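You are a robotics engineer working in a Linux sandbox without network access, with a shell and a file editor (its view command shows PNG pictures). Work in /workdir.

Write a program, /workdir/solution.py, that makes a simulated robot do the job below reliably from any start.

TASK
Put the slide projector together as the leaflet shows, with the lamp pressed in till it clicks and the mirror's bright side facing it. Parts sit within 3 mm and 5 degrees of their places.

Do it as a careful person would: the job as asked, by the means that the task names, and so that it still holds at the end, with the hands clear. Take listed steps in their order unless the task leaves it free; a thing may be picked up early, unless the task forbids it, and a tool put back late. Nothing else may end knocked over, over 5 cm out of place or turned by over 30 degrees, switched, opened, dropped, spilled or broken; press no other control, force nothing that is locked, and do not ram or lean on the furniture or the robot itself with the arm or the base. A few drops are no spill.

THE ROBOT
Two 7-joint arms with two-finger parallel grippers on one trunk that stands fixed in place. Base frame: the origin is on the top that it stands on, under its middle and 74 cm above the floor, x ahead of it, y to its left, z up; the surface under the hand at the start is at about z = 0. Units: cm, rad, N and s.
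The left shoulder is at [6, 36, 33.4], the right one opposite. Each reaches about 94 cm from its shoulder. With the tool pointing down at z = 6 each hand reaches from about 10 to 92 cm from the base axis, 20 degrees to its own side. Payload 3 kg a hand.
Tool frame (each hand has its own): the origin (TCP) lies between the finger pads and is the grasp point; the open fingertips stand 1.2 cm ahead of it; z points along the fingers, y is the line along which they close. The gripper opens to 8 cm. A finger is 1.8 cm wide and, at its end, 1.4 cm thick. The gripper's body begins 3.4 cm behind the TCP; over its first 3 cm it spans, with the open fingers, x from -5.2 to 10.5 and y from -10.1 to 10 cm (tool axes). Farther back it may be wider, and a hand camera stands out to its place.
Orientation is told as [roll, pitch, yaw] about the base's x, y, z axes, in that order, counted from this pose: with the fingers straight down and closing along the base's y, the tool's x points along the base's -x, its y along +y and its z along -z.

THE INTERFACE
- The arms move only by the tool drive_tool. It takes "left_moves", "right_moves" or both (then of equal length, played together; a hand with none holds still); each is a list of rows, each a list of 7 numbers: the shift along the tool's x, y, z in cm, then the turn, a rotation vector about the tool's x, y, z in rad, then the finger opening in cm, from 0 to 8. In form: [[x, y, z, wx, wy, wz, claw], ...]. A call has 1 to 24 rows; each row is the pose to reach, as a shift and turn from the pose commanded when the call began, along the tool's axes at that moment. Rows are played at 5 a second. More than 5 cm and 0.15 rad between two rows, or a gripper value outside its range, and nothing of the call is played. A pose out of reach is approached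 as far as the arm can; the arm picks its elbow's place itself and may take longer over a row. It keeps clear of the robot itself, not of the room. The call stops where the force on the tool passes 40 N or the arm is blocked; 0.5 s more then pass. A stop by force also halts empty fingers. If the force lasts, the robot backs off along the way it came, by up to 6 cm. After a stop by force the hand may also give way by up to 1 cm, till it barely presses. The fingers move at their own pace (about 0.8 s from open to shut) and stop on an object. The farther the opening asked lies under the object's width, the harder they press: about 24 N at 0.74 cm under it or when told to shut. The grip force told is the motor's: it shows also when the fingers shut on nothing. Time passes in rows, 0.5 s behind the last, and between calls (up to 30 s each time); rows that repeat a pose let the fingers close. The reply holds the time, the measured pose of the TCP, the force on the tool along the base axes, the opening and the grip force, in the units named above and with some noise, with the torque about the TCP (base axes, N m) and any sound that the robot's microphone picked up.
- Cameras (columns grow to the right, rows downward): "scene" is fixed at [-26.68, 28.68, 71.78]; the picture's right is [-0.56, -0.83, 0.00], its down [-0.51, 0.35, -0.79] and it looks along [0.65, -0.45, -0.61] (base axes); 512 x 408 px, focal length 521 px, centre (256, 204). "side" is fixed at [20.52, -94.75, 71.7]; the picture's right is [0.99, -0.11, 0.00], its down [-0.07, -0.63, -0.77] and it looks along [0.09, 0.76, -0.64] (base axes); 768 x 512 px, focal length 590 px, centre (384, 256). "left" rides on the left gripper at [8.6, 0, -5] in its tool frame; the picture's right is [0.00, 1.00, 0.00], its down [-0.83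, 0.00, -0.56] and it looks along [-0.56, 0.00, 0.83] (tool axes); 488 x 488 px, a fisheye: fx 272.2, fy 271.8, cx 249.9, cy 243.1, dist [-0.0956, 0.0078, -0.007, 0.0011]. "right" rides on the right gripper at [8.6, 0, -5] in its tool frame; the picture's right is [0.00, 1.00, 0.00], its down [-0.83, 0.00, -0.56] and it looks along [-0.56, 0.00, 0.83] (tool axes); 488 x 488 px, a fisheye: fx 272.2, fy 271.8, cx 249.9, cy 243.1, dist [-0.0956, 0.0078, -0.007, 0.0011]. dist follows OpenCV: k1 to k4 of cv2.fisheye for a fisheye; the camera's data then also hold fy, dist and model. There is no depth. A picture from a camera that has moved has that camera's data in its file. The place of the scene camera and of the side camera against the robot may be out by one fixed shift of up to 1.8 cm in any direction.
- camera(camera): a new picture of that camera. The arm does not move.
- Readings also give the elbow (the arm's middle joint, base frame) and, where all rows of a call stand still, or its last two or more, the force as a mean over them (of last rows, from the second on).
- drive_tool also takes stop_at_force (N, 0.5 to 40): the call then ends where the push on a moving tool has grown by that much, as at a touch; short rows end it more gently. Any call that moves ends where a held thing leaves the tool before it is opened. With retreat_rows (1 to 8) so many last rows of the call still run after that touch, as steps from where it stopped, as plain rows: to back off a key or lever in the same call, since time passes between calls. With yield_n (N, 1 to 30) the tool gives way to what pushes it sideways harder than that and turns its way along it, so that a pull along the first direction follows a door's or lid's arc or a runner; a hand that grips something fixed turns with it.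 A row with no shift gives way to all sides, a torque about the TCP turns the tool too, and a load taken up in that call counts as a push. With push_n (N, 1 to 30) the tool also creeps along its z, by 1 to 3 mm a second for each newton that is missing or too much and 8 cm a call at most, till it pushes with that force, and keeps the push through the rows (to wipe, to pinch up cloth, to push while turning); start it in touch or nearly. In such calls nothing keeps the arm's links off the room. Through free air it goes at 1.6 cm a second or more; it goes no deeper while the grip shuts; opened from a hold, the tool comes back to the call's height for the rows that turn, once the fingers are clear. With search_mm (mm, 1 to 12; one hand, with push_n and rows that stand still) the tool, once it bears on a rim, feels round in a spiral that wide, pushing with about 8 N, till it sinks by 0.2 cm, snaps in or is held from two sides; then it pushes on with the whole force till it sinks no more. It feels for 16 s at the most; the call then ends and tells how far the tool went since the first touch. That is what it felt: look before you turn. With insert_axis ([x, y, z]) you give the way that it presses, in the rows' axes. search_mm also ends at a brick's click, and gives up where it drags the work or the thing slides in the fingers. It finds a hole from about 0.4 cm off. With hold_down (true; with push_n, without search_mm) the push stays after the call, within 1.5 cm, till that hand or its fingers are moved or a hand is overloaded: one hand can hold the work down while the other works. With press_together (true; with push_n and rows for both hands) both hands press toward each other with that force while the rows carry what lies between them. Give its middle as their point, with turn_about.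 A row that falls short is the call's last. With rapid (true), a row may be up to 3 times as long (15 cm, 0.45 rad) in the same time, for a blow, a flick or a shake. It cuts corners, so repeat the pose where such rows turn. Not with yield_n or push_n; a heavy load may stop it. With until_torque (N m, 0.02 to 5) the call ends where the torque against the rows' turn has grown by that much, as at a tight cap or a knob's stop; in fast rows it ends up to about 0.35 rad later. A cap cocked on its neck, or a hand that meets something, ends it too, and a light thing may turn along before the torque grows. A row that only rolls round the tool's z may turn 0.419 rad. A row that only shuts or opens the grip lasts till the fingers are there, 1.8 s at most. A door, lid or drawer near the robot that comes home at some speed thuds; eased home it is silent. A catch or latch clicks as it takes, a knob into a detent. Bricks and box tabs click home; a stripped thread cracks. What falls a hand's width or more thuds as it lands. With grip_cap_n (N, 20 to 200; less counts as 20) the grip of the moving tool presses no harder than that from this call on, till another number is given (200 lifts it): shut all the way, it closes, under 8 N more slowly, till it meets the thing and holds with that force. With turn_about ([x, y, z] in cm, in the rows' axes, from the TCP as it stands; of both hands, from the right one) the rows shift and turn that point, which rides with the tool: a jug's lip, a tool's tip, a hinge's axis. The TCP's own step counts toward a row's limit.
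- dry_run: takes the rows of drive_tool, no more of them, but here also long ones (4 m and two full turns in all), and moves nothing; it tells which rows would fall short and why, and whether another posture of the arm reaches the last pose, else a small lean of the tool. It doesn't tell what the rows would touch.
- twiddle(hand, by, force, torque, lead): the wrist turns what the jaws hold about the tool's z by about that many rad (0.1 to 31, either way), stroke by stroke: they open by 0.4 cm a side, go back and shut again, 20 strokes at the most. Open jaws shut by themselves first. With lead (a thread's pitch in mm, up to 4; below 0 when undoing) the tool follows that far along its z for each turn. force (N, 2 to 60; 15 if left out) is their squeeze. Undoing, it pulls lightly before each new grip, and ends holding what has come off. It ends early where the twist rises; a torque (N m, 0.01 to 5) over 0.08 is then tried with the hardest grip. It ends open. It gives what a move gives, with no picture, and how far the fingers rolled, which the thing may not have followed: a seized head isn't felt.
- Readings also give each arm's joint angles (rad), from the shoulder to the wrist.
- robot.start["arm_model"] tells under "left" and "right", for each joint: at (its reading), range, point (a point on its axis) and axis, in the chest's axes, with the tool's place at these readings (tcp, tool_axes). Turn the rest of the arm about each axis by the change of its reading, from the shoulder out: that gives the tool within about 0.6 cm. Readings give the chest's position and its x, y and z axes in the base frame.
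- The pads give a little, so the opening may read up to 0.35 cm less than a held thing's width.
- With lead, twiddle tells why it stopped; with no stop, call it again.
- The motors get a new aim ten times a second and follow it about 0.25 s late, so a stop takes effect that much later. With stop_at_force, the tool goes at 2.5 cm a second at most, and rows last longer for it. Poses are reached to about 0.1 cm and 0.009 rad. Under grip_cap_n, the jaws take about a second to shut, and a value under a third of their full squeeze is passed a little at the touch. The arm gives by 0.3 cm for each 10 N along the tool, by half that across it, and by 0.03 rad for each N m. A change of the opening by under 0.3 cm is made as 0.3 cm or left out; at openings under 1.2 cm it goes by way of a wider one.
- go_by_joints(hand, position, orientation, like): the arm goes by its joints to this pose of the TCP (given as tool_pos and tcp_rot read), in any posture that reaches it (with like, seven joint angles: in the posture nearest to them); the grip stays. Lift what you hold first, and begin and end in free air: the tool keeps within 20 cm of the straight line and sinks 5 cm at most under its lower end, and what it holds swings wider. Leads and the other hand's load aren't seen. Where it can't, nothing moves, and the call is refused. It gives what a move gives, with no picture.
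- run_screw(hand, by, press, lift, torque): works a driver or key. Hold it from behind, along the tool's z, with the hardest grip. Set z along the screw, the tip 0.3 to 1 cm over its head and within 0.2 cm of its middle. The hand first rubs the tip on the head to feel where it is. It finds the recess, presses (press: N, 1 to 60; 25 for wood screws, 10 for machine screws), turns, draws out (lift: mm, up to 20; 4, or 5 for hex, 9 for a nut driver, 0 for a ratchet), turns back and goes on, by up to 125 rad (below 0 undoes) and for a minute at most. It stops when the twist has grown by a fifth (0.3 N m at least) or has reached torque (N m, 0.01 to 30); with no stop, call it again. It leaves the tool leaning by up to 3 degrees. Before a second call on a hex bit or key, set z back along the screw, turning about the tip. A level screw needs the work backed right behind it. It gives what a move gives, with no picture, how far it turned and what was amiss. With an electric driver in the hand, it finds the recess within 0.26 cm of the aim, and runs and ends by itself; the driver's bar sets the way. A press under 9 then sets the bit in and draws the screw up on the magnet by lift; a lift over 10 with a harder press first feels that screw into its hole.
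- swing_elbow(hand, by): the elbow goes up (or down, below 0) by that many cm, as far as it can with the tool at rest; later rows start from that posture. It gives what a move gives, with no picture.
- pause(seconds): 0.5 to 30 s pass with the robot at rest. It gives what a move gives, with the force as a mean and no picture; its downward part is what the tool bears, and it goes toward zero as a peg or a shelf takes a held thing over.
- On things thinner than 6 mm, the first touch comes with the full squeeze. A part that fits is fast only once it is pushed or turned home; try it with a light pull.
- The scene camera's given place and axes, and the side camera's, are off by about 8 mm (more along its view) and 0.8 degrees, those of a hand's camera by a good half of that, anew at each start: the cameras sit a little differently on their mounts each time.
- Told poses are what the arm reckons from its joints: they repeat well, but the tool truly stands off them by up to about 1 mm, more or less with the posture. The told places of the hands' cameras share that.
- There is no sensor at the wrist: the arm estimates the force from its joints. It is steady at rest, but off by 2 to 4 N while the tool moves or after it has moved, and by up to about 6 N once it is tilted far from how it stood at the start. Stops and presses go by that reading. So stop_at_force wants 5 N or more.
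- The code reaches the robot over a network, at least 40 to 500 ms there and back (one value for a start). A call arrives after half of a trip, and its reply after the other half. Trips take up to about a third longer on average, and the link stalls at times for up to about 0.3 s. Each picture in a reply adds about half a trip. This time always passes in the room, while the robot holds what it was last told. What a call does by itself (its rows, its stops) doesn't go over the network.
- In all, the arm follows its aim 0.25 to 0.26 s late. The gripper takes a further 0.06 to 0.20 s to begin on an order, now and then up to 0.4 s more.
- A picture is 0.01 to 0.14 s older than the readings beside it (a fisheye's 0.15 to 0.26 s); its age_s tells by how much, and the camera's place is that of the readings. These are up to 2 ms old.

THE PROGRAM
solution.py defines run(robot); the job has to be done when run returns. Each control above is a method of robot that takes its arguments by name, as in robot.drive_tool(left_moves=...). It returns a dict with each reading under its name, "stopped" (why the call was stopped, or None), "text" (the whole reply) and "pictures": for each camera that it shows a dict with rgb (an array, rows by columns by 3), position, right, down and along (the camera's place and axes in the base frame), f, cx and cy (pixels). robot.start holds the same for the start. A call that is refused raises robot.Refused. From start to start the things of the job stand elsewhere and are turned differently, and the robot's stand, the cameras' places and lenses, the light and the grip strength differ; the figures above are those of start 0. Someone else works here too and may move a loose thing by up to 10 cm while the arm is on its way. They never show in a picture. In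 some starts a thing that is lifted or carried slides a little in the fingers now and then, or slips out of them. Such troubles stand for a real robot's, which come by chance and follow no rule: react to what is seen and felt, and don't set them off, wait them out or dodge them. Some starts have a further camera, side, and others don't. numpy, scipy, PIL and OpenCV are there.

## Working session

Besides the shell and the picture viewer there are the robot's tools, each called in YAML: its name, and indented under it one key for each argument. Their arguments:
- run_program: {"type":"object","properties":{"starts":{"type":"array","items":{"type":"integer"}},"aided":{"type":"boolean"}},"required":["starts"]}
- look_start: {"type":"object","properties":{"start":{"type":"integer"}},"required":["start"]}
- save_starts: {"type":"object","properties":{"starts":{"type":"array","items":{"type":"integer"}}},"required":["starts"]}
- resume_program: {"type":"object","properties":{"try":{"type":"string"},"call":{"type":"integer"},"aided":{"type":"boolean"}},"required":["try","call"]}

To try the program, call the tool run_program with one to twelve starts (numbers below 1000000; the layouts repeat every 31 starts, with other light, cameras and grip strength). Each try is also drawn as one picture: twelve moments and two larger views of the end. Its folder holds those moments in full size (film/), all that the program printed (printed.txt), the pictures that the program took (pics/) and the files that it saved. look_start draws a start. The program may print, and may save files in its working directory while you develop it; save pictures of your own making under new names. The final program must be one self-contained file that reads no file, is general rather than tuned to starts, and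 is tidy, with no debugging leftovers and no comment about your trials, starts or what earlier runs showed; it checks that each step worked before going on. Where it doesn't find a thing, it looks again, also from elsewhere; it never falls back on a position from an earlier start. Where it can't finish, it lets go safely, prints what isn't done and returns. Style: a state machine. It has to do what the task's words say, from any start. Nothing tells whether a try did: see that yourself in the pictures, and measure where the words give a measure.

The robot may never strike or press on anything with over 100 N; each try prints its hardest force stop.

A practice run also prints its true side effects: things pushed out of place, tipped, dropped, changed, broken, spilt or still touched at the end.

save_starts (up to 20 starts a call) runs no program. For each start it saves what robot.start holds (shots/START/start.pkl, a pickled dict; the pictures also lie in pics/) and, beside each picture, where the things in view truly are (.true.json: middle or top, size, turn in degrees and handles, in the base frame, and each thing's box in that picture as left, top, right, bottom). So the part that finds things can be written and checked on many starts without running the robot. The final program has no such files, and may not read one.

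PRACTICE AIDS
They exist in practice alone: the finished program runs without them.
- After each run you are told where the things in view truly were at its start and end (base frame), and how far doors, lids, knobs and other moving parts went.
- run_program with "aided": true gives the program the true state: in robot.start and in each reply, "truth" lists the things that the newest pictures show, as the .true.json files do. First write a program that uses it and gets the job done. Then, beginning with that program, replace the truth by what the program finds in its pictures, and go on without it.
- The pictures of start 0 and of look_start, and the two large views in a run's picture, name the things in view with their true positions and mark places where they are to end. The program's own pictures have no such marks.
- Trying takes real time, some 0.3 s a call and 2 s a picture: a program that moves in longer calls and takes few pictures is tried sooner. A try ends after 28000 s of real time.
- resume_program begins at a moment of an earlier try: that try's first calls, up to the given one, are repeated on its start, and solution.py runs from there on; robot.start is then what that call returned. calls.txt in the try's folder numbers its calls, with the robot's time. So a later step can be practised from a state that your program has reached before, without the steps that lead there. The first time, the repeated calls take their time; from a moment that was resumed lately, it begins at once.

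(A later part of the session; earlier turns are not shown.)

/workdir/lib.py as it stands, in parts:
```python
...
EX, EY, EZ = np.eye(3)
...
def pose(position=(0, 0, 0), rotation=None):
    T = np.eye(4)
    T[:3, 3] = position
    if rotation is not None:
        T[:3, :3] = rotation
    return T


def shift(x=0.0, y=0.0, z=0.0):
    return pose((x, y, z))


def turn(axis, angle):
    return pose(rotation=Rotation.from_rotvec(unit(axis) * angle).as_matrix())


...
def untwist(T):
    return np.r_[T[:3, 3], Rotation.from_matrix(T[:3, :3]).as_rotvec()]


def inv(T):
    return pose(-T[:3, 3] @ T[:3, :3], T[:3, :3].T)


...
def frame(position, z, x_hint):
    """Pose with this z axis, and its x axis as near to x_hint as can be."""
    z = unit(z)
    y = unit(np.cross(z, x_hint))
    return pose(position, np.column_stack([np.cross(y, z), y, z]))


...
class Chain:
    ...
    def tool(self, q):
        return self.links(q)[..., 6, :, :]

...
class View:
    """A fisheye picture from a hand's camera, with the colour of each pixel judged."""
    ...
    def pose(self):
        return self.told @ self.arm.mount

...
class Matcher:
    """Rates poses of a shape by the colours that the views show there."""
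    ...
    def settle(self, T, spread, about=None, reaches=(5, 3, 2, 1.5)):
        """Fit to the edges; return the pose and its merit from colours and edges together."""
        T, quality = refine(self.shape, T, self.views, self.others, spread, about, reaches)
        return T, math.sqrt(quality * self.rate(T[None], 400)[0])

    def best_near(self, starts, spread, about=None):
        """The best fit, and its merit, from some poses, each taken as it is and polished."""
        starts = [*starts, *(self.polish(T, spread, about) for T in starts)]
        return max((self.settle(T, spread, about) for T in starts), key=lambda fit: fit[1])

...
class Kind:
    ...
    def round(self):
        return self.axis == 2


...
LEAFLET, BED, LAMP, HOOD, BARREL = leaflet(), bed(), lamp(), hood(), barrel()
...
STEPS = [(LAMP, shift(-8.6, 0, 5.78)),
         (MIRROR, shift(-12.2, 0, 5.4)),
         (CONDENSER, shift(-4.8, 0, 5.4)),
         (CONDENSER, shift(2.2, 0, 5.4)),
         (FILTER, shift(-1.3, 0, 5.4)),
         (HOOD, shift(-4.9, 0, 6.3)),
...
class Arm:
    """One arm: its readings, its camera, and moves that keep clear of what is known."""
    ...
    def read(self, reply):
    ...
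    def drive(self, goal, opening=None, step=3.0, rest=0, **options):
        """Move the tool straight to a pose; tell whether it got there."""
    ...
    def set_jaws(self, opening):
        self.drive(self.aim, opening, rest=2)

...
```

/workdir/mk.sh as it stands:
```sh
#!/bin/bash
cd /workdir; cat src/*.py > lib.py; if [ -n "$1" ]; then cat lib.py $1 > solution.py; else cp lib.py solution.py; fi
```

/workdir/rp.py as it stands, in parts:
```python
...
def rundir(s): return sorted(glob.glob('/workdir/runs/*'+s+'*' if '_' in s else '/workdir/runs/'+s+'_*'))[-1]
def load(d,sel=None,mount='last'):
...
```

```bash
cd /workdir && grep -n "follow condenser\|search condenser" runs/021_start10/log.txt | head -12 | sed 's/  */ /g; s/array//g; s/\[ /[/g' | cut -c1-150; cat > tail_x.py <<'E'

def run(robot):
    np.set_printoptions(precision=2,suppress=True,linewidth=200)
    arm=Arm(robot,'left'); arm.opening=0.0; z0=arm.tool[2,3]
    def show(r): print(np.array(r['left_tool_pos']),np.array(r['left_wrist_force']).round(0),r['left_grip_width'],r['left_grip_force'],(r['stopped'] or '')[:70],r.get('heard'))
    for k in range(14):
        show(robot.drive_tool(left_moves=[[0,0,-0.25,0,0,0,0.0]]))
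    r=robot.camera(camera='left'); print([(t['name'],t['centre']) for t in r['truth'] if 'cond' in t['name']])
E
./mk.sh tail_x.py
```

```text
47: search condenser 0.42 (([42.8 , -1.34, 3.74]), ([-0.02, -1. , -0.03])) 1s
48: search condenser 0.36 (([33.8 , -1.36, 3.73]), ([-0.03, 1. , 0.02])) 2s
227: follow condenser True 0.55 0.54 [42.67 -1.49 3.79] tilt 0.00 moved 0.21 0.03
228: follow condenser True 0.37 0.37 [33.61 -1.57 3.8 ] tilt 0.00 moved 0.29 0.03
274: follow condenser True 0.48 0.48 [42.64 -1.48 3.8 ] tilt 0.00 moved 0.03 0.01
275: follow condenser False 0.28 0.28 [33.61 -1.57 3.8 ] tilt 0.00 moved 0.00 0.00
276: search condenser 0.26 (([43.78, -0.2 , 5.31]), ([0.57, -0.82, 0.04])) 1s
344: search condenser 0.39 (([45.49, -36.98, 5.24]), ([-0.97, 0.23, -0.04])) 2s
354: follow condenser False 0.32 0.33 [45.49 -36.98 5.24] tilt 0.04 moved 0.00 0.00
355: search condenser 0.32 (([46.55, -36.4 , 5.17]), ([1. , 0.02, -0.03])) 1s
365: search condenser 0.34 (([44.76, -36.61, 5.04]), ([0.99, 0.11, 0.02])) 1s
373: follow condenser True 0.35 0.33 [43.95 -36.09 5.41] tilt 0.00 moved 1.03 0.05
```

resume_program:
  try: "021_start10"
  call: 267
  aided: true

```text
start 10: the program ran to its end; ended at 479 s after 15 calls; force stops 0; side effects: pj lens1 is still touched; picture: runs/022_start10/film.png
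truly, at the start (base frame, cm): lamp mirror middle [42.7, 6.5, 4.3], turned -90.0 degrees; condenser lens middle [42.7, -1.5, 4.3], turned -90.0 degrees; heat filter middle [33.7, 6.5, 4.3], turned -90.0 degrees; condenser lens middle [33.7, -1.5, 4.3], turned -90.0 degrees; slide carrier middle [24.7, -1.5, 4.3], turned -90.0 degrees; lens barrel middle [45.2, -35.9, 2.1], turned 96.0 degrees; lamp hood middle [36.7, -63.2, 5.8], turned 50.0 degrees; projector lamp middle [17.5, -13.3, 1.3], turned 59.0 degrees; projector leaflet middle [60.2, -25.0, 13.3], turned -90.0 degrees; projector hood board middle [33.1, -56.8, 1.7], turned -85.0 degrees; projector glass board middle [33.7, 2.5, 1.1], turned -90.0 degrees; projector bed middle [33.7, -25.0, 2.9], turned -90.0 degrees
truly, at the end (base frame, cm): lamp mirror middle [33.6, -12.8, 5.9], turned -90.0 degrees; condenser lens middle [33.7, -20.2, 5.9], turned -90.0 degrees; heat filter middle [33.7, 6.5, 4.3], turned -90.0 degrees; condenser lens middle [33.7, -1.5, 6.0], turned -89.0 degrees; slide carrier middle [24.7, -1.5, 4.3], turned -90.0 degrees; lens barrel middle [45.2, -35.9, 2.1], turned 96.0 degrees; lamp hood middle [36.7, -63.2, 5.8], turned 50.0 degrees; projector lamp middle [33.7, -16.4, 5.8], turned 85.0 degrees; projector glass board middle [33.7, 2.5, 1.1], turned -90.0 degrees; projector bed middle [33.7, -25.0, 2.9], turned -90.0 degrees; projector leaflet middle [60.2, -25.0, 13.3], turned -90.0 degrees
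truly, parts that move: record player platter turns from 0 (shut) to 360 (open) degrees: -0 at the start, -0 to -0 on the way, -0 at the end
[33.61 -1.46  6.02] [ 0.  0. -2.] 5.6 41.9  None
[33.61 -1.46  6.29] [-2. -0. -2.] 5.6 42.6  None
[33.62 -1.47  6.53] [-1. -0. -2.] 5.6 42.1  None
[33.64 -1.46  6.77] [-0.  0. -2.] 5.6 41.9  None
[33.64 -1.47  7.06] [-2.  1. -2.] 5.6 42.0  None
[33.62 -1.44  7.24] [-2. -0. -3.] 5.6 42.1  None
[33.61 -1.46  7.61] [-1. -1. -2.] 5.56 38.9  None
[33.61 -1.46  7.77] [-1. -2. -3.] 5.49 37.3  None
[33.59 -1.44  8.1 ] [-1. -2. -3.] 5.49 37.5  None
[33.58 -1.46  8.28] [-1. -1. -2.] 5.49 37.2  None
[33.57 -1.45  8.52] [-1. -1. -3.] 5.49 37.1  None
[33.67 -1.51  8.83] [-1. -1. -3.] 5.49 37.6  None
[33.66 -1.52  9.03] [ 1.  1. -2.] 5.49 36.9  None
[33.66 -1.49  9.35] [-1. -1. -0.] 5.49 36.8  None
[('condenser lens', [33.7, -20.2, 5.9]), ('condenser lens', [33.7, -1.5, 6.1])]
```

```bash
cd /workdir && cat > tail_x.py <<'E'

def run(robot):
    np.set_printoptions(precision=2,suppress=True,linewidth=200)
    def show(r): print(np.array(r['left_tool_pos']),np.array(r['left_wrist_force']).round(0),r['left_grip_width'],r['left_grip_force'],(r['stopped'] or '')[:70],r.get('heard'))
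    show(robot.drive_tool(left_moves=[[0,0,0,0,0,0,0.0]]*3,grip_cap_n=25))
    show(robot.drive_tool(left_moves=[[0,0,-1,0,0,0,0.0],[0,0,-2,0,0,0,0.0]]))
    show(robot.drive_tool(left_moves=[[0,0,0,0,0,0,0.0]]))
    r=robot.camera(camera='left'); print([(t['name'],t['centre']) for t in r['truth'] if 'cond' in t['name']])
E
./mk.sh tail_x.py; python - <<'E'
import pickle,glob
for f in sorted(glob.glob('/workdir/shots/*/start.pkl'))[:1]: print([k for k in pickle.load(open(f,'rb'))]); print(pickle.load(open(f,'rb'))['text'][:300])
E
```

```text
['stopped', 'text', 't', 'left_tool_pos', 'left_tcp_rot', 'left_wrist_force', 'left_torque', 'left_grip_width', 'left_grip_force', 'left_joint angles', 'left_elbow', 'right_tool_pos', 'right_tcp_rot', 'right_wrist_force', 'right_torque', 'right_grip_width', 'right_grip_force', 'right_joint angles', 'right_elbow', 'chest position', 'chest axes', 'pictures', 'arm_model']
t: 0.0
left_tool_pos: [51.95, 0.51, 26.25]
left_tcp_rot: [0.0, 0.0, 0.0]
left_wrist_force: [0.0, 0.0, 0.0]
left_torque: [0.0, 0.0, 0.0]
left_grip_width: 8.01
left_grip_force: 0.0
left_joint angles: [0.597, 0.171, 0.063, 2.037, -0.014, 0.935, 0.667]
left_elbow: [16.89, 28.02, 63.09]
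right_tool_pos: [
```

resume_program:
  try: "021_start10"
  call: 266
  aided: true

```text
start 10: the program ran to its end; ended at 469 s after 4 calls; force stops 0; side effects: pj lens1 is still touched; picture: runs/023_start10/film.png
truly, at the start (base frame, cm): lamp mirror middle [42.7, 6.5, 4.3], turned -90.0 degrees; condenser lens middle [42.7, -1.5, 4.3], turned -90.0 degrees; heat filter middle [33.7, 6.5, 4.3], turned -90.0 degrees; condenser lens middle [33.7, -1.5, 4.3], turned -90.0 degrees; slide carrier middle [24.7, -1.5, 4.3], turned -90.0 degrees; lens barrel middle [45.2, -35.9, 2.1], turned 96.0 degrees; lamp hood middle [36.7, -63.2, 5.8], turned 50.0 degrees; projector lamp middle [17.5, -13.3, 1.3], turned 59.0 degrees; projector leaflet middle [60.2, -25.0, 13.3], turned -90.0 degrees; projector hood board middle [33.1, -56.8, 1.7], turned -85.0 degrees; projector glass board middle [33.7, 2.5, 1.1], turned -90.0 degrees; projector bed middle [33.7, -25.0, 2.9], turned -90.0 degrees
truly, at the end (base frame, cm): lamp mirror middle [33.6, -12.8, 5.9], turned -90.0 degrees; condenser lens middle [33.7, -20.2, 5.9], turned -90.0 degrees; heat filter middle [33.7, 6.5, 4.3], turned -90.0 degrees; condenser lens middle [33.6, -1.5, 4.3], turned -90.0 degrees; slide carrier middle [24.7, -1.5, 4.3], turned -90.0 degrees; lens barrel middle [45.2, -35.9, 2.1], turned 96.0 degrees; lamp hood middle [36.7, -63.2, 5.8], turned 50.0 degrees; projector lamp middle [33.7, -16.4, 5.8], turned 85.0 degrees; projector glass board middle [33.7, 2.5, 1.1], turned -90.0 degrees; projector bed middle [33.7, -25.0, 2.9], turned -90.0 degrees; projector leaflet middle [60.2, -25.0, 13.3], turned -90.0 degrees
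truly, parts that move: record player platter turns from 0 (shut) to 360 (open) degrees: -0 at the start, -0 to -0 on the way, -0 at the end
[33.56 -1.51  5.84] [-1.  0. -1.] 5.6 24.2  None
[33.62 -1.47  7.86] [-2. -2. -2.] 5.61 0.1  None
[33.62 -1.46  7.83] [-2. -2. -2.] 5.03 0.1 stopped in row 1 (left hand): the held thing left the tool; the comman None
[('condenser lens', [33.7, -20.2, 5.9]), ('condenser lens', [33.6, -1.5, 4.3])]
```

```bash
cd /workdir && sed -n '800,830p' runs/021_start10/log.txt | sed 's/  */ /g; s/array//g; s/\[ /[/g; s/ \]/]/g' | cut -c1-170; cat > tail_x.py <<'E'

import pickle
def run(robot):
    np.set_printoptions(precision=2,suppress=True,linewidth=200)
    st=pickle.load(open('/workdir/shots/10/start.pkl','rb')) if 0 else None
    robot.start.setdefault('arm_model',ARM_MODEL)
    arm=Arm(robot,'right'); arm.opening=0.0; top=arm.tool.copy(); out=[]
    def truth():
        r=robot.camera(camera='right'); t=[t for t in r['truth'] if 'barrel' in t['name']][0]; b=[t for t in r['truth'] if 'carrier' in t['name']]
        out.append(dict(pic=r['pictures']['right'],tool=arm.tool,q=arm.joints,width=arm.width,truth=r['truth'])); return t['centre'],t['tilt'],b and b[0]['centre']
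    z=5.4
    for off in (0,-.1,-.2,-.3,-.4,.1,.2,.3,.4,0):
        T=pose((33.72,-39.35+off,z+1.0),top[:3,:3])
        arm.drive(T,step=1,rest=2,grip_cap_n=25); t0=truth(); p0=arm.tool[:3,3]
        arm.drive(shift(z=-1.5)@T,step=.4,stop_at_force=8); p1=arm.tool[:3,3]
        arm.set_jaws(5.3); t1=truth()
        print(off,'above',p0,t0[:2],'down',p1,'open',t1)
        arm.drive(shift(z=3)@arm.aim,step=1.5,rest=1); truth()
        arm.drive(pose((33.72,t1[0][1]-2.47,z),top[:3,:3]),step=1,rest=1)
        arm.set_jaws(0); arm.drive(shift(z=1)@arm.aim,step=.5)
    pickle.dump(out,open('groove.pkl','wb'))
E
python - <<'E'
import pickle,glob
f=[f for f in glob.glob('/workdir/shots/*/start.pkl') if f.split('/')[-2].strip('start').lstrip('0')=='10'][0]
import numpy as np, json
m=pickle.load(open(f,'rb'))['arm_model']
open('/workdir/tail_x.py','a').write('\nARM_MODEL='+json.dumps(m,default=lambda a:np.asarray(a).tolist())+'\n')
E
./mk.sh tail_x.py
```

```text
 follow_bed 3 [33.7 -24.96 0.] -1.569 MOVED
replan lens barrel cpu 121
 move lens barrel right final w 4.28 [0.09 -0.18 2.6] [0.96 -0. -0.28] put [33.53 -39.41 5.36] [-0.25 0.28 -0.93] 5.28
carry lens barrel cpu 121
 #490 go_by l t879 [49.08 -0.91 37.18] F [-1. -1. -1.] w 6.59 
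 #491 go_by l t881 [45.63 20.72 49.74] F [-1. 0. -2.] w 6.59 
 #492 go_by r t884 [33.5 -39.42 15.12] F [1. -0. 1.] w 4.28 
check_grip lens barrel cpu 121
 #493 drive r t885 [33.51 -39.42 15.11] F [1. -0. 1.] w 4.28 
 view 80
 held True 0.38 0.38 0.38 [0.02 0.01 -0. 0. -0.01 -0.]
line_up lens barrel cpu 122
 bedfit [0.16 0.]
lower lens barrel cpu 122
 #495 drive r t887 [33.63 -39.44 15.04] F [0. -0. 1.] w 4.28 
 #496 drive r t893 [33.69 -39.36 5.45] F [0. -1. 1.] w 4.28 
 #497 drive r t894 [33.71 -39.35 5.41] F [-0. -0. 1.] w 4.28 TOUCH 
 above 0.06
feel lens barrel cpu 122
 #498 drive r t895 [33.71 -39.35 5.41] F [0. -0. 1.] w 4.28 
 view 81
 held True 0.34 0.36 0.37 [-0.03 -0.02 -0.07 0. 0.01 -0.]
 #500 drive r t902 [33.74 -39.36 5.39] F [1. 0. 3.] w 4.28 STOP it sank and bears again, or is held from two sides; the commanded pose is now the measure 
 above 0.11
release lens barrel cpu 123
 #501 drive r t903 [33.74 -39.36 5.38] F [0. 0. 2.] w 5.28 
 #502 drive r t905 [33.74 -39.41 15.11] F [-0. -1. -0.] w 5.28 
inspect lens barrel cpu 123
 #503 drive r t906 [33.76 -39.4 15.08] F [-0. -1. -0.] w 5.28 
 view 82
 sits lens barrel True 0.52 0.54 [0.01 0.11 -0.06 -0. -0. -0.] 
```

resume_program:
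  try: "021_start10"
  call: 497
  aided: true

```text
start 10: the program crashed; ended at 896 s after 0 calls; force stops 0; side effects: pj barrel is still touched; picture: runs/024_start10/film.png
truly, at the start (base frame, cm): lamp mirror middle [42.7, 6.5, 4.3], turned -90.0 degrees; condenser lens middle [42.7, -1.5, 4.3], turned -90.0 degrees; heat filter middle [33.7, 6.5, 4.3], turned -90.0 degrees; condenser lens middle [33.7, -1.5, 4.3], turned -90.0 degrees; slide carrier middle [24.7, -1.5, 4.3], turned -90.0 degrees; lens barrel middle [45.2, -35.9, 2.1], turned 96.0 degrees; lamp hood middle [36.7, -63.2, 5.8], turned 50.0 degrees; projector lamp middle [17.5, -13.3, 1.3], turned 59.0 degrees; projector leaflet middle [60.2, -25.0, 13.3], turned -90.0 degrees; projector hood board middle [33.1, -56.8, 1.7], turned -85.0 degrees; projector glass board middle [33.7, 2.5, 1.1], turned -90.0 degrees; projector bed middle [33.7, -25.0, 2.9], turned -90.0 degrees
truly, at the end (base frame, cm): lamp mirror middle [33.7, -12.8, 5.9], turned -90.0 degrees; condenser lens middle [33.7, -20.2, 5.9], turned -90.0 degrees; heat filter middle [33.7, -23.7, 5.9], turned -90.0 degrees; condenser lens middle [33.1, 12.0, 1.2], turned 90.0 degrees; slide carrier middle [33.7, -31.2, 5.9], turned -90.0 degrees; lens barrel middle [33.7, -40.8, 4.8], turned -90.0 degrees; lamp hood middle [33.7, -20.0, 7.5], turned -90.0 degrees; projector lamp middle [33.7, -16.4, 5.8], turned 85.0 degrees; projector bed middle [33.7, -25.0, 2.9], turned -90.0 degrees; projector hood board middle [33.1, -56.8, 1.7], turned -85.0 degrees; projector leaflet middle [60.2, -25.0, 13.3], turned -90.0 degrees; projector glass board middle [33.7, 2.5, 1.1], turned -90.0 degrees
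truly, parts that move: record player platter turns from 0 (shut) to 360 (open) degrees: -0 at the start, -0 to -0 on the way, -0 at the end
module>
          ~~~~~~~~~~~~~~^^^^^^^^^^^^^^^
  File "<frozen runpy>", line 294, in run_path
  File "<frozen runpy>", line 98, in _run_module_code
  File "<frozen runpy>", line 88, in _run_code
  File "solution.py", line 1857, in <module>
    ARM_MODEL={"left": {"at": [0.62692, 0.29461, 0.06946, 1.67726, -0.02251, 1.17112, 0.70215], "range": [[-2.86234, 2.86234], [-1.72788, 1.72788], [-2.86234, 2.86234], [0.10472, 3.03687], [-2.86234, 2.86234], [-0.57596, 3.12414], [-3.64774, 2.07694]], "point": [[6.0, 36.0, 0.0], [6.0, 36.0, 0.0], [13.43, 30.62, 30.24], [19.47, 25.53, 27.85], [49.05, 0.76, 20.48], [49.05, 0.76, 20.48], [55.77, -4.91, 9.78]], "axis": [[0.0, 0.0, -1.0], [0.5866, 0.8099, 0.0], [-0.2352, 0.1704, -0.9569], [0.639, 0.7689, -0.0202], [-0.7032, 0.5946, 0.3897], [0.6458, 0.7635, 0.0005], [0.0001, -0.0008, 1.0]], "slides": [false, false, false, false, false, false, false], "tcp": [55.77, -4.91, -0.22], "tool_axes": [[-1.0, -0.0001, 0.0001], [-0.0001, 1.0, 0.0008], [-0.0001, 0.0008, -1.0]]}, "right": {"at": [-0.4585, -0.39392, 0.01641, 2.50577, 0.00768, 1.02992, -0.44611], "range": [[-2.86234, 2.86234], [-1.72788, 1.72788], [-2.86234, 2.86234], [0.10472, 3.03687], [-2.86234, 2.86234], [-0.57596, 3.12414], [-3.64774, 2.07694]], "point": [[6.0, -36.0, 0.0], [6.0, -36.0, 0.0], [-4.88, -30.63, 29.18], [2.01, -33.88, 32.35], [35.55, -49.9, 19.65], [35.55, -49.9, 19.65], [43.48, -53.7, 8.95]], "axis": [[0.0, 0.0, 1.0], [0.4426, 0.8967, 0.0], [-0.3442, 0.1699, 0.9234], [0.429, 0.9033, -0.0063], [0.7729, -0.3707, -0.5149], [0.4326, 0.9016, 0.0003], [0.0, 0.0003, -1.0]], "slides": [false, false, false, false, false, false, false], "tcp":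 [43.48, -53.7, -1.05], "tool_axes": [[-1.0, 0.0012, 0.0], [0.0012, 1.0, 0.0003], [0.0, 0.0003, -1.0]]}}
                                                                                                                                                                                                                                                                                                                                                                                                                                                                                                                                                                                                                             ^^^^^
NameError: name 'false' is not defined. Did you mean: 'False'?
```

```bash
cd /workdir && for r in 020_start14 020_start2 017_start0; do echo $r; cat runs/$r/printed.txt | grep -vc fitted; grep -A8 "^lower lens" runs/$r/log.txt | head -5 | sed 's/  */ /g; s/\[ /[/g' | cut -c1-120; grep "move lens" runs/$r/log.txt | tail -1| sed 's/  */ /g; s/\[ /[/g'; grep "  bed " runs/$r/log.txt | cut -c1-50; done
```

```text
020_start14
1
lower lens barrel cpu 64
 #290 drive r t491 [57.84 -68.34 15.56] F [-2. 0. -3.] w 4.35 
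 #291 drive r t496 [57.88 -68.38 6.24] F [-0. 3. -1.] w 4.35 
 #292 drive r t499 [57.93 -68.33 2.51] F [-1. 0. 1.] w 4.32 TOUCH 
 above -0.04
 move lens barrel right final w 4.3 [-0.69 0. 2.6 ] [0.97 0. -0.26] take [58. -68.6 2.84] [0. 0.26 -0.97] 6.1 put [34.08 -34.46 5.98] [-0.48 0.26 -0.84] 5.3
   bed [ 33.73 -20.    -0.01] -1.5706 [array([ 0.7
020_start2
1
lower lens barrel cpu 70
 #271 drive l t519 [58.96 6.88 15.76] F [0. 1. -1.] w 4.25 
 #272 drive l t524 [58.99 6.87 6.26] F [-1. 1. 1.] w 4.25 
 #273 drive l t527 [59.02 6.89 2.88] F [-1. 0. 2.] w 4.25 TOUCH 
 above 0.03
 move lens barrel right final w 4.3 [-0.69 0. 2.6 ] [0.97 0. -0.26] take [60.6 6.98 2.84] [-0.26 0. -0.97] 6.1 put [33.92 -39.48 5.97] [-0.48 0.26 -0.84] 5.3
   bed [ 33.6  -25.02  -0.03] -1.5725 [array([-0.4
017_start0
12
lower lens barrel cpu 106
 #514 drive r t866 [28.92 -34.42 15.81] F [1. -1. -1.] w 4.29 
 #515 drive r t871 [29.04 -34.44 6.34] F [2. -1. 0.] w 4.29 
 #516 drive r t872 [29.03 -34.47 6.2 ] F [1. -2. 1.] w 4.29 TOUCH 
 above 0.13
 move lens barrel right final w 4.3 [-0.69 0. 2.6 ] [0.97 0. -0.26] take [37.21 -40.19 3.54] [-0.24 -0.01 -0.97] 6.1 put [28.93 -34.41 5.98] [-0.48 0.26 -0.84] 5.3
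   bed [ 28.68 -19.98   0.01] -1.5721 [array([-0.4
```

```bash
cd /workdir && grep -A12 "^lower lens" runs/020_start14/log.txt | tail -14 | sed 's/  */ /g; s/\[ /[/g' | cut -c1-120;  grep -A12 "^lower lens" runs/020_start2/log.txt | tail -14 | sed 's/  */ /g; s/\[ /[/g' | cut -c1-120; sed -i 's/false/False/g' tail_x.py
```

```text
--
lower lens barrel cpu 67
 #311 drive r t527 [34. -34.45 15.71] F [1. 1. -0.] w 4.28 
 #312 drive r t532 [34.02 -34.47 6.19] F [-0. 0. -2.] w 4.28 
 #313 drive r t533 [34.03 -34.46 5.98] F [-2. 0. 0.] w 4.28 TOUCH 
 above 0.01
feel lens barrel cpu 67
 #314 drive r t534 [34.03 -34.46 5.98] F [-1. 0. 0.] w 4.28 
 view 50
 held True 0.35 0.35 0.35 [-0. -0. -0.06 0. 0. -0. ]
 #316 drive r t540 [34.06 -34.41 6.01] F [-1. 0. 0.] w 4.28 STOP it sank and bears again, or is held from two sides; the
 above 0.07
release lens barrel cpu 68
 #317 drive r t542 [34.06 -34.42 6. ] F [-1. 0. -0.] w 5.27 
--
lower lens barrel cpu 74
 #300 drive r t576 [34.02 -39.37 15.76] F [0. -2. -0.] w 4.27 
 #301 drive r t581 [33.99 -39.27 6.71] F [-0. 0. -2.] w 4.27 TOUCH 
 above 0.62
feel lens barrel cpu 74
 #302 drive r t582 [33.99 -39.27 6.71] F [-0. 0. -1.] w 4.27 
 view 47
 held True 0.32 0.32 0.33 [-0.04 0.01 -0.04 0. 0.01 0. ]
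 #304 drive r t594 [34.09 -39.24 6.07] F [0. 0. 1.] w 4.27 STOP it sank and bears again, or is held from two sides; the 
 above -0.00
release lens barrel cpu 75
 #305 drive r t595 [34.09 -39.24 6.07] F [0. -0. -0.] w 5.28 
 #306 drive r t598 [34.09 -39.31 15.8 ] F [0. -1. -2.] w 5.28 
```

```bash
cd /workdir && python - <<'E'
s=open('tail_x.py').read(); tailm=s[s.index('\nARM_MODEL='):]
open('tail_x.py','w').write('''

import pickle
def run(robot):
    np.set_printoptions(precision=2,suppress=True,linewidth=200)
    robot.start.setdefault('arm_model',ARM_MODEL)
    arm=Arm(robot,'right'); arm.opening=0.0; seat=arm.tool.copy(); out=[]
    def truth():
        r=robot.camera(camera='right'); t=[t for t in r['truth'] if 'barrel' in t['name']][0]; b=[t for t in r['truth'] if 'carrier' in t['name']]
        out.append(dict(pic=r['pictures']['right'],tool=arm.tool,q=arm.joints,width=arm.width,truth=r['truth'])); return t['centre'],t.get('tilt'),b and b[0]['centre'][1]
    y0=truth()[0][1]; print(y0)
    for off in (0,-.1,-.2,-.3,-.4,.1,.2,.3,.4,0):
        T=shift(0,off,1)@seat
        arm.drive(T,step=1,rest=2,grip_cap_n=25); t0=truth(); p0=arm.tool[:3,3]-seat[:3,3]
        arm.drive(shift(z=-1.5)@T,step=.4,stop_at_force=8); p1=arm.tool[:3,3]-seat[:3,3]
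        arm.set_jaws(5.3); t1=truth()
        print(off,'above',p0,t0[0][1],t0[1],'down',p1,'open',t1)
        arm.drive(shift(z=9)@arm.aim,step=1.5,rest=1); truth()
        arm.drive(shift(0,t1[0][1]-y0,0)@seat,step=1,rest=1)
        arm.set_jaws(0); arm.drive(shift(z=1)@arm.aim,step=.5)
    pickle.dump(out,open('groove.pkl','wb'))
'''+tailm)
E
./mk.sh tail_x.py; python -c "import solution"
```

```text
(no output)
```

resume_program:
  try: "020_start14"
  call: 313
  aided: true

```text
start 14: the program ran to its end; ended at 654 s after 101 calls; force stops 0; side effects: pj barrel is still touched; picture: runs/025_start14/film.png
truly, at the start (base frame, cm): lamp mirror middle [40.7, 11.2, 4.3], turned -96.0 degrees; condenser lens middle [39.9, 3.3, 4.3], turned -96.0 degrees; heat filter middle [31.7, 12.1, 4.3], turned -96.0 degrees; condenser lens middle [30.9, 4.2, 4.3], turned -96.0 degrees; slide carrier middle [22.0, 5.1, 4.3], turned -96.0 degrees; lens barrel middle [19.1, -28.3, 2.1], turned 96.0 degrees; lamp hood middle [27.1, -47.5, 5.9], turned 71.0 degrees; projector lamp middle [46.3, -12.9, 1.3], turned -160.0 degrees; projector leaflet middle [60.8, -21.8, 13.3], turned -88.0 degrees; projector bed middle [33.7, -20.0, 2.9], turned -90.0 degrees; projector hood board middle [33.3, -49.7, 1.7], turned -92.0 degrees; projector glass board middle [31.3, 8.2, 1.1], turned -96.0 degrees
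truly, at the end (base frame, cm): lamp mirror middle [33.7, -7.8, 5.9], turned -90.0 degrees; condenser lens middle [33.6, -15.2, 5.9], turned -90.0 degrees; heat filter middle [33.6, -18.7, 5.9], turned -90.0 degrees; condenser lens middle [33.6, -22.2, 5.9], turned -90.0 degrees; slide carrier middle [33.6, -26.2, 5.9], turned -90.0 degrees; lens barrel middle [33.7, -31.9, 6.4], turned -90.0 degrees; lamp hood middle [33.7, -15.1, 7.5], turned -91.0 degrees; projector lamp middle [33.7, -11.4, 5.8], turned -16.0 degrees; projector bed middle [33.7, -20.0, 2.9], turned -90.0 degrees; projector hood board middle [33.3, -49.7, 1.7], turned -92.0 degrees; projector leaflet middle [60.8, -21.8, 13.3], turned -88.0 degrees; projector glass board middle [31.3, 8.2, 1.1], turned -96.0 degrees
truly, parts that move: record player platter turns from 0 (shut) to 360 (open) degrees: -0 at the start, -0 to -0 on the way, -0 at the end
-31.9
0 above [-0.05  0.01  0.97] -31.9 30 down [-0.03  0.01  0.18] open ([33.7, -31.9, 5.4], 30, -26.2)
-0.1 above [ 0.06 -0.02  1.05] -31.9 23 down [ 0.03 -0.04  0.06] open ([33.7, -31.9, 5.4], 22, -26.2)
-0.2 above [-0.05 -0.13  0.94] -32.0 16 down [-0.01 -0.13 -0.05] open ([33.7, -31.9, 5.4], 16, -26.2)
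-0.3 above [-0.06 -0.23  0.98] -32.0 3 down [ 0.03 -0.22 -0.04] open ([33.6, -31.9, 5.4], 0, -26.2)
-0.4 above [-0.12 -0.3   0.96] -32.0 1 down [-0.19 -0.35  0.58] open ([33.6, -31.9, 5.4], 5, -26.2)
0.1 above [ 0.13 -0.28  0.96] -31.9 0 down [ 0.06 -0.23  0.64] open ([33.7, -32.0, 5.6], 8, -26.2)
0.2 above [0.03 0.06 1.02] -31.8 1 down [0.06 0.09 0.71] open ([33.6, -32.0, 5.6], 6, -26.2)
0.3 above [-0.01  0.2   1.04] -31.8 1 down [-0.1   0.17  0.75] open ([33.7, -31.9, 5.5], 3, -26.2)
0.4 above [0.   0.08 0.99] -31.8 21 down [0.04 0.1  0.68] open ([33.6, -32.0, 5.6], 29, -26.2)
0 above [ 0.07 -0.06  0.99] -31.9 45 down [ 0.04 -0.04  0.02] open ([33.7, -31.8, 5.4], 45, -26.2)
```

```bash
cd /workdir && cat > e8.py <<'E'
from rp import *
d=rundir('020_start14'); fs=sorted(glob.glob(d+'/v*.pkl')); n=[k for k,f in enumerate(fs) if 'inspect' in f][-1]
A,V=load(d,[n]); v0=V[0]; a=v0.arm; things=v0.things; part=[t for t in things if t.kind is BARREL][0]; oth=[t for t in things if t is not part]
goal=[t for t in things if t.kind is BED][0].pose@STEPS[7][1]
def judge(v,goal,oth,tag):
    m=Matcher(BARREL.shape,[v],oth); there=m.settle(goal,np.array([0.06,0.06,0.04,0.01,0.01,0.01]))
    near=m.best_near([goal,shift(z=1.5)@goal],np.array([0.4,0.4,0.6,0.08,0.08,0.05]))
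    rim=[m.settle(goal@shift(-.2,0,u)@turn(EY,.1),np.array([0.06,0.1,0.04,0.01,0.01,0.01])) for u in (0,.2)]
    seat=[m.settle(goal@shift(0,0,u),np.array([0.06,0.1,0.04,0.01,0.01,0.01])) for u in (0,)]
    e=untwist(inv(goal)@frame(near[0][:3,3],near[0][:3,2],-EZ))
    print(tag,'there %.2f near %.2f'%(there[1],near[1]),e.round(2)[:5],'seat %.2f rim %.2f %.2f'%(seat[0][1],rim[0][1],rim[1][1]))
R=pickle.load(open('/workdir/runs/025_start14/groove.pkl','rb'))
for r in R[3::3]:
    a.tool,a.joints,a.width=r['tool'],r['q'],r['width']; v=View(a,r['pic']); t=[t for t in r['truth'] if 'barrel' in t['name']][0]
    judge(v,goal,oth,str(t['centre']))
for run in ('017','020','021'):
  for d in sorted(glob.glob('/workdir/runs/%s*'%run)):
    fs=sorted(glob.glob(d+'/v*.pkl')); sel=[n for n,f in enumerate(fs) if ('inspect' in f or 'review' in f) and pickle.load(open(f,'rb'))['step']==7]
    A,V=load(d,sel[:6])
    for v in V:
        t=[t for t in v.r['truth'] if 'barrel' in t['name']]; P=[t for t in v.things if t.kind is BARREL]
        if t and P: judge(v,[t for t in v.things if t.kind is BED][0].pose@STEPS[7][1],[t for t in v.things if t not in P],'%s %d %s %s'%(d[-7:],v.n,v.tag[:3],t[0]['centre']))
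E
OMP_NUM_THREADS=1 python e8.py
```

```text
[33.7, -31.9, 5.4] there 0.51 near 0.54 [ 0.    0.15 -0.02  0.   -0.01] seat 0.51 rim 0.36 0.32
[33.6, -31.9, 5.4] there 0.49 near 0.50 [-0.07  0.11 -0.01  0.01 -0.01] seat 0.49 rim 0.37 0.35
[33.6, -31.9, 5.4] there 0.54 near 0.54 [-0.1   0.04 -0.03  0.   -0.01] seat 0.54 rim 0.38 0.35
[33.6, -31.9, 5.4] there 0.49 near 0.51 [-0.08  0.11 -0.01  0.03 -0.01] seat 0.49 rim 0.37 0.37
[33.6, -31.9, 5.4] there 0.49 near 0.54 [-0.06  0.1  -0.02  0.03  0.  ] seat 0.49 rim 0.37 0.37
[33.7, -31.9, 5.4] there 0.52 near 0.54 [-0.09  0.17 -0.02  0.   -0.01] seat 0.52 rim 0.36 0.34
[33.6, -31.9, 5.4] there 0.47 near 0.49 [-0.03  0.04 -0.02 -0.   -0.02] seat 0.47 rim 0.35 0.33
[33.7, -31.9, 5.4] there 0.49 near 0.51 [-0.04  0.16  0.05  0.   -0.01] seat 0.49 rim 0.36 0.34
[33.6, -31.9, 5.4] there 0.48 near 0.49 [-0.05  0.   -0.01  0.   -0.02] seat 0.48 rim 0.37 0.33
[33.6, -31.9, 5.4] there 0.50 near 0.50 [-0.06 -0.01 -0.01 -0.01 -0.01] seat 0.50 rim 0.37 0.34
_start0 78 ins [28.7, -32.0, 5.6] there 0.37 near 0.50 [-0.17  0.16  0.07 -0.    0.09] seat 0.38 rim 0.48 0.49
_start0 79 ins [28.7, -32.0, 5.6] there 0.45 near 0.52 [-0.35  0.04  0.06 -0.01  0.08] seat 0.45 rim 0.48 0.49
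_start0 80 rev [28.7, -32.0, 5.6] there 0.39 near 0.49 [-0.06  0.11  0.11 -0.    0.1 ] seat 0.40 rim 0.47 0.47
_start0 81 rev [28.7, -32.0, 5.6] there 0.30 near 0.43 [ 0.02  0.11 -0.05  0.01  0.11] seat 0.31 rim 0.40 0.40
_start0 82 rev [28.7, -32.0, 5.6] there 0.54 near 0.56 [-0.23  0.16  0.17 -0.01  0.06] seat 0.54 rim 0.54 0.54
_start1 50 ins [33.7, -26.9, 5.4] there 0.49 near 0.49 [ 0.01 -0.01  0.03 -0.   -0.03] seat 0.49 rim 0.37 0.35
_start1 51 rev [33.7, -26.9, 5.4] there 0.45 near 0.48 [ 0.14  0.24 -0.11  0.01 -0.  ] seat 0.46 rim 0.35 0.27
_start5 62 ins [33.7, -36.9, 5.4] there 0.34 near 0.34 [-0.02  0.02  0.1  -0.   -0.01] seat 0.34 rim 0.23 0.26
_start5 63 rev [33.7, -36.9, 5.4] there 0.47 near 0.48 [ 0.06 -0.01  0.07 -0.01  0.  ] seat 0.47 rim 0.42 0.41
start14 51 ins [33.7, -31.9, 5.4] there 0.51 near 0.54 [-0.07  0.17  0.   -0.   -0.02] seat 0.51 rim 0.35 0.34
start14 52 rev [33.7, -31.9, 5.4] there 0.46 near 0.51 [ 0.12  0.16  0.08  0.   -0.03] seat 0.47 rim 0.36 0.35
_start2 48 ins [33.7, -36.9, 5.4] there 0.48 near 0.49 [ 0.09  0.1  -0.12 -0.01 -0.02] seat 0.47 rim 0.32 0.25
_start2 49 rev [33.7, -36.9, 5.4] there 0.48 near 0.49 [ 0.08  0.05 -0.08 -0.01 -0.02] seat 0.48 rim 0.40 0.32
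_start3 51 ins [33.7, -36.9, 5.4] there 0.49 near 0.53 [-0.21  0.12 -0.06  0.01 -0.01] seat 0.49 rim 0.36 0.37
_start3 52 rev [33.7, -36.9, 5.4] there 0.48 near 0.50 [ 0.14  0.07  0.15 -0.01 -0.02] seat 0.48 rim 0.40 0.40
start30 46 ins [33.7, -31.9, 5.5] there 0.29 near 0.41 [-0.11  0.09  0.   -0.01  0.12] seat 0.29 rim 0.39 0.39
start30 47 ins [33.7, -31.9, 5.5] there 0.42 near 0.48 [-0.21 -0.11  0.17  0.01  0.1 ] seat 0.44 rim 0.46 0.45
start30 48 ins [33.7, -31.9, 5.5] there 0.28 near 0.42 [ 0.14 -0.16 -0.06  0.    0.15] seat 0.28 rim 0.38 0.38
start30 53 ins [33.7, -31.9, 5.4] there 0.54 near 0.55 [-0.01  0.02  0.04 -0.   -0.02] seat 0.54 rim 0.44 0.39
start30 54 rev [33.7, -31.9, 5.4] there 0.52 near 0.55 [ 0.06 -0.06  0.1  -0.   -0.01] seat 0.53 rim 0.46 0.46
_start4 57 ins [33.6, -26.9, 5.4] there 0.53 near 0.53 [-0.07 -0.05  0.02  0.   -0.02] seat 0.53 rim 0.41 0.38
_start4 58 rev [33.6, -26.9, 5.4] there 0.51 near 0.53 [ 0.12 -0.16  0.11 -0.01 -0.02] seat 0.51 rim 0.43 0.42
_start9 57 ins [23.4, -36.8, 5.4] there 0.32 near 0.36 [-0.05 -0.26 -0.07  0.02 -0.01] seat 0.32 rim 0.26 0.24
_start9 58 rev [23.4, -36.8, 5.4] there 0.44 near 0.50 [ 0.07 -0.33 -0.14  0.01 -0.01] seat 0.44 rim 0.36 0.27
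_start9 59 rev [23.4, -36.8, 5.4] there 0.37 near 0.44 [ 0.1  -0.33 -0.23  0.01 -0.  ] seat 0.37 rim 0.31 0.27
_start9 60 rev [23.4, -36.8, 5.4] there 0.43 near 0.48 [-0.06 -0.29 -0.06  0.02  0.01] seat 0.43 rim 0.37 0.33
_start9 64 ins [23.4, -36.8, 5.4] there 0.29 near 0.35 [ 0.12 -0.38 -0.14  0.01 -0.01] seat 0.29 rim 0.25 0.23
_start9 65 ins [23.4, -36.8, 5.4] there 0.27 near 0.38 [ 0.17 -0.33 -0.3   0.02 -0.  ] seat 0.28 rim 0.25 0.24
start10 82 ins [33.7, -36.9, 5.4] there 0.52 near 0.54 [-0.01  0.14 -0.08 -0.   -0.  ] seat 0.52 rim 0.39 0.35
start10 83 rev [33.7, -36.9, 5.4] there 0.52 near 0.54 [ 0.11  0.08  0.03 -0.   -0.01] seat 0.52 rim 0.44 0.42
start30 64 ins [32.8, -31.7, 5.6] there 0.29 near 0.42 [-0.22 -0.52 -0.27  0.04  0.06] seat 0.29 rim 0.22 0.20
start30 65 ins [32.8, -31.7, 5.6] there 0.19 near 0.40 [-2.02 -0.07  0.76  0.07  0.09] seat 0.19 rim 0.21 0.19
start30 66 rev [32.8, -31.7, 5.6] there 0.42 near 0.47 [-0.18  0.01  0.18 -0.    0.07] seat 0.45 rim 0.46 0.46
start30 67 rev [32.8, -31.7, 5.6] there 0.48 near 0.51 [-0.14  0.    0.18 -0.    0.05] seat 0.49 rim 0.49 0.49
```

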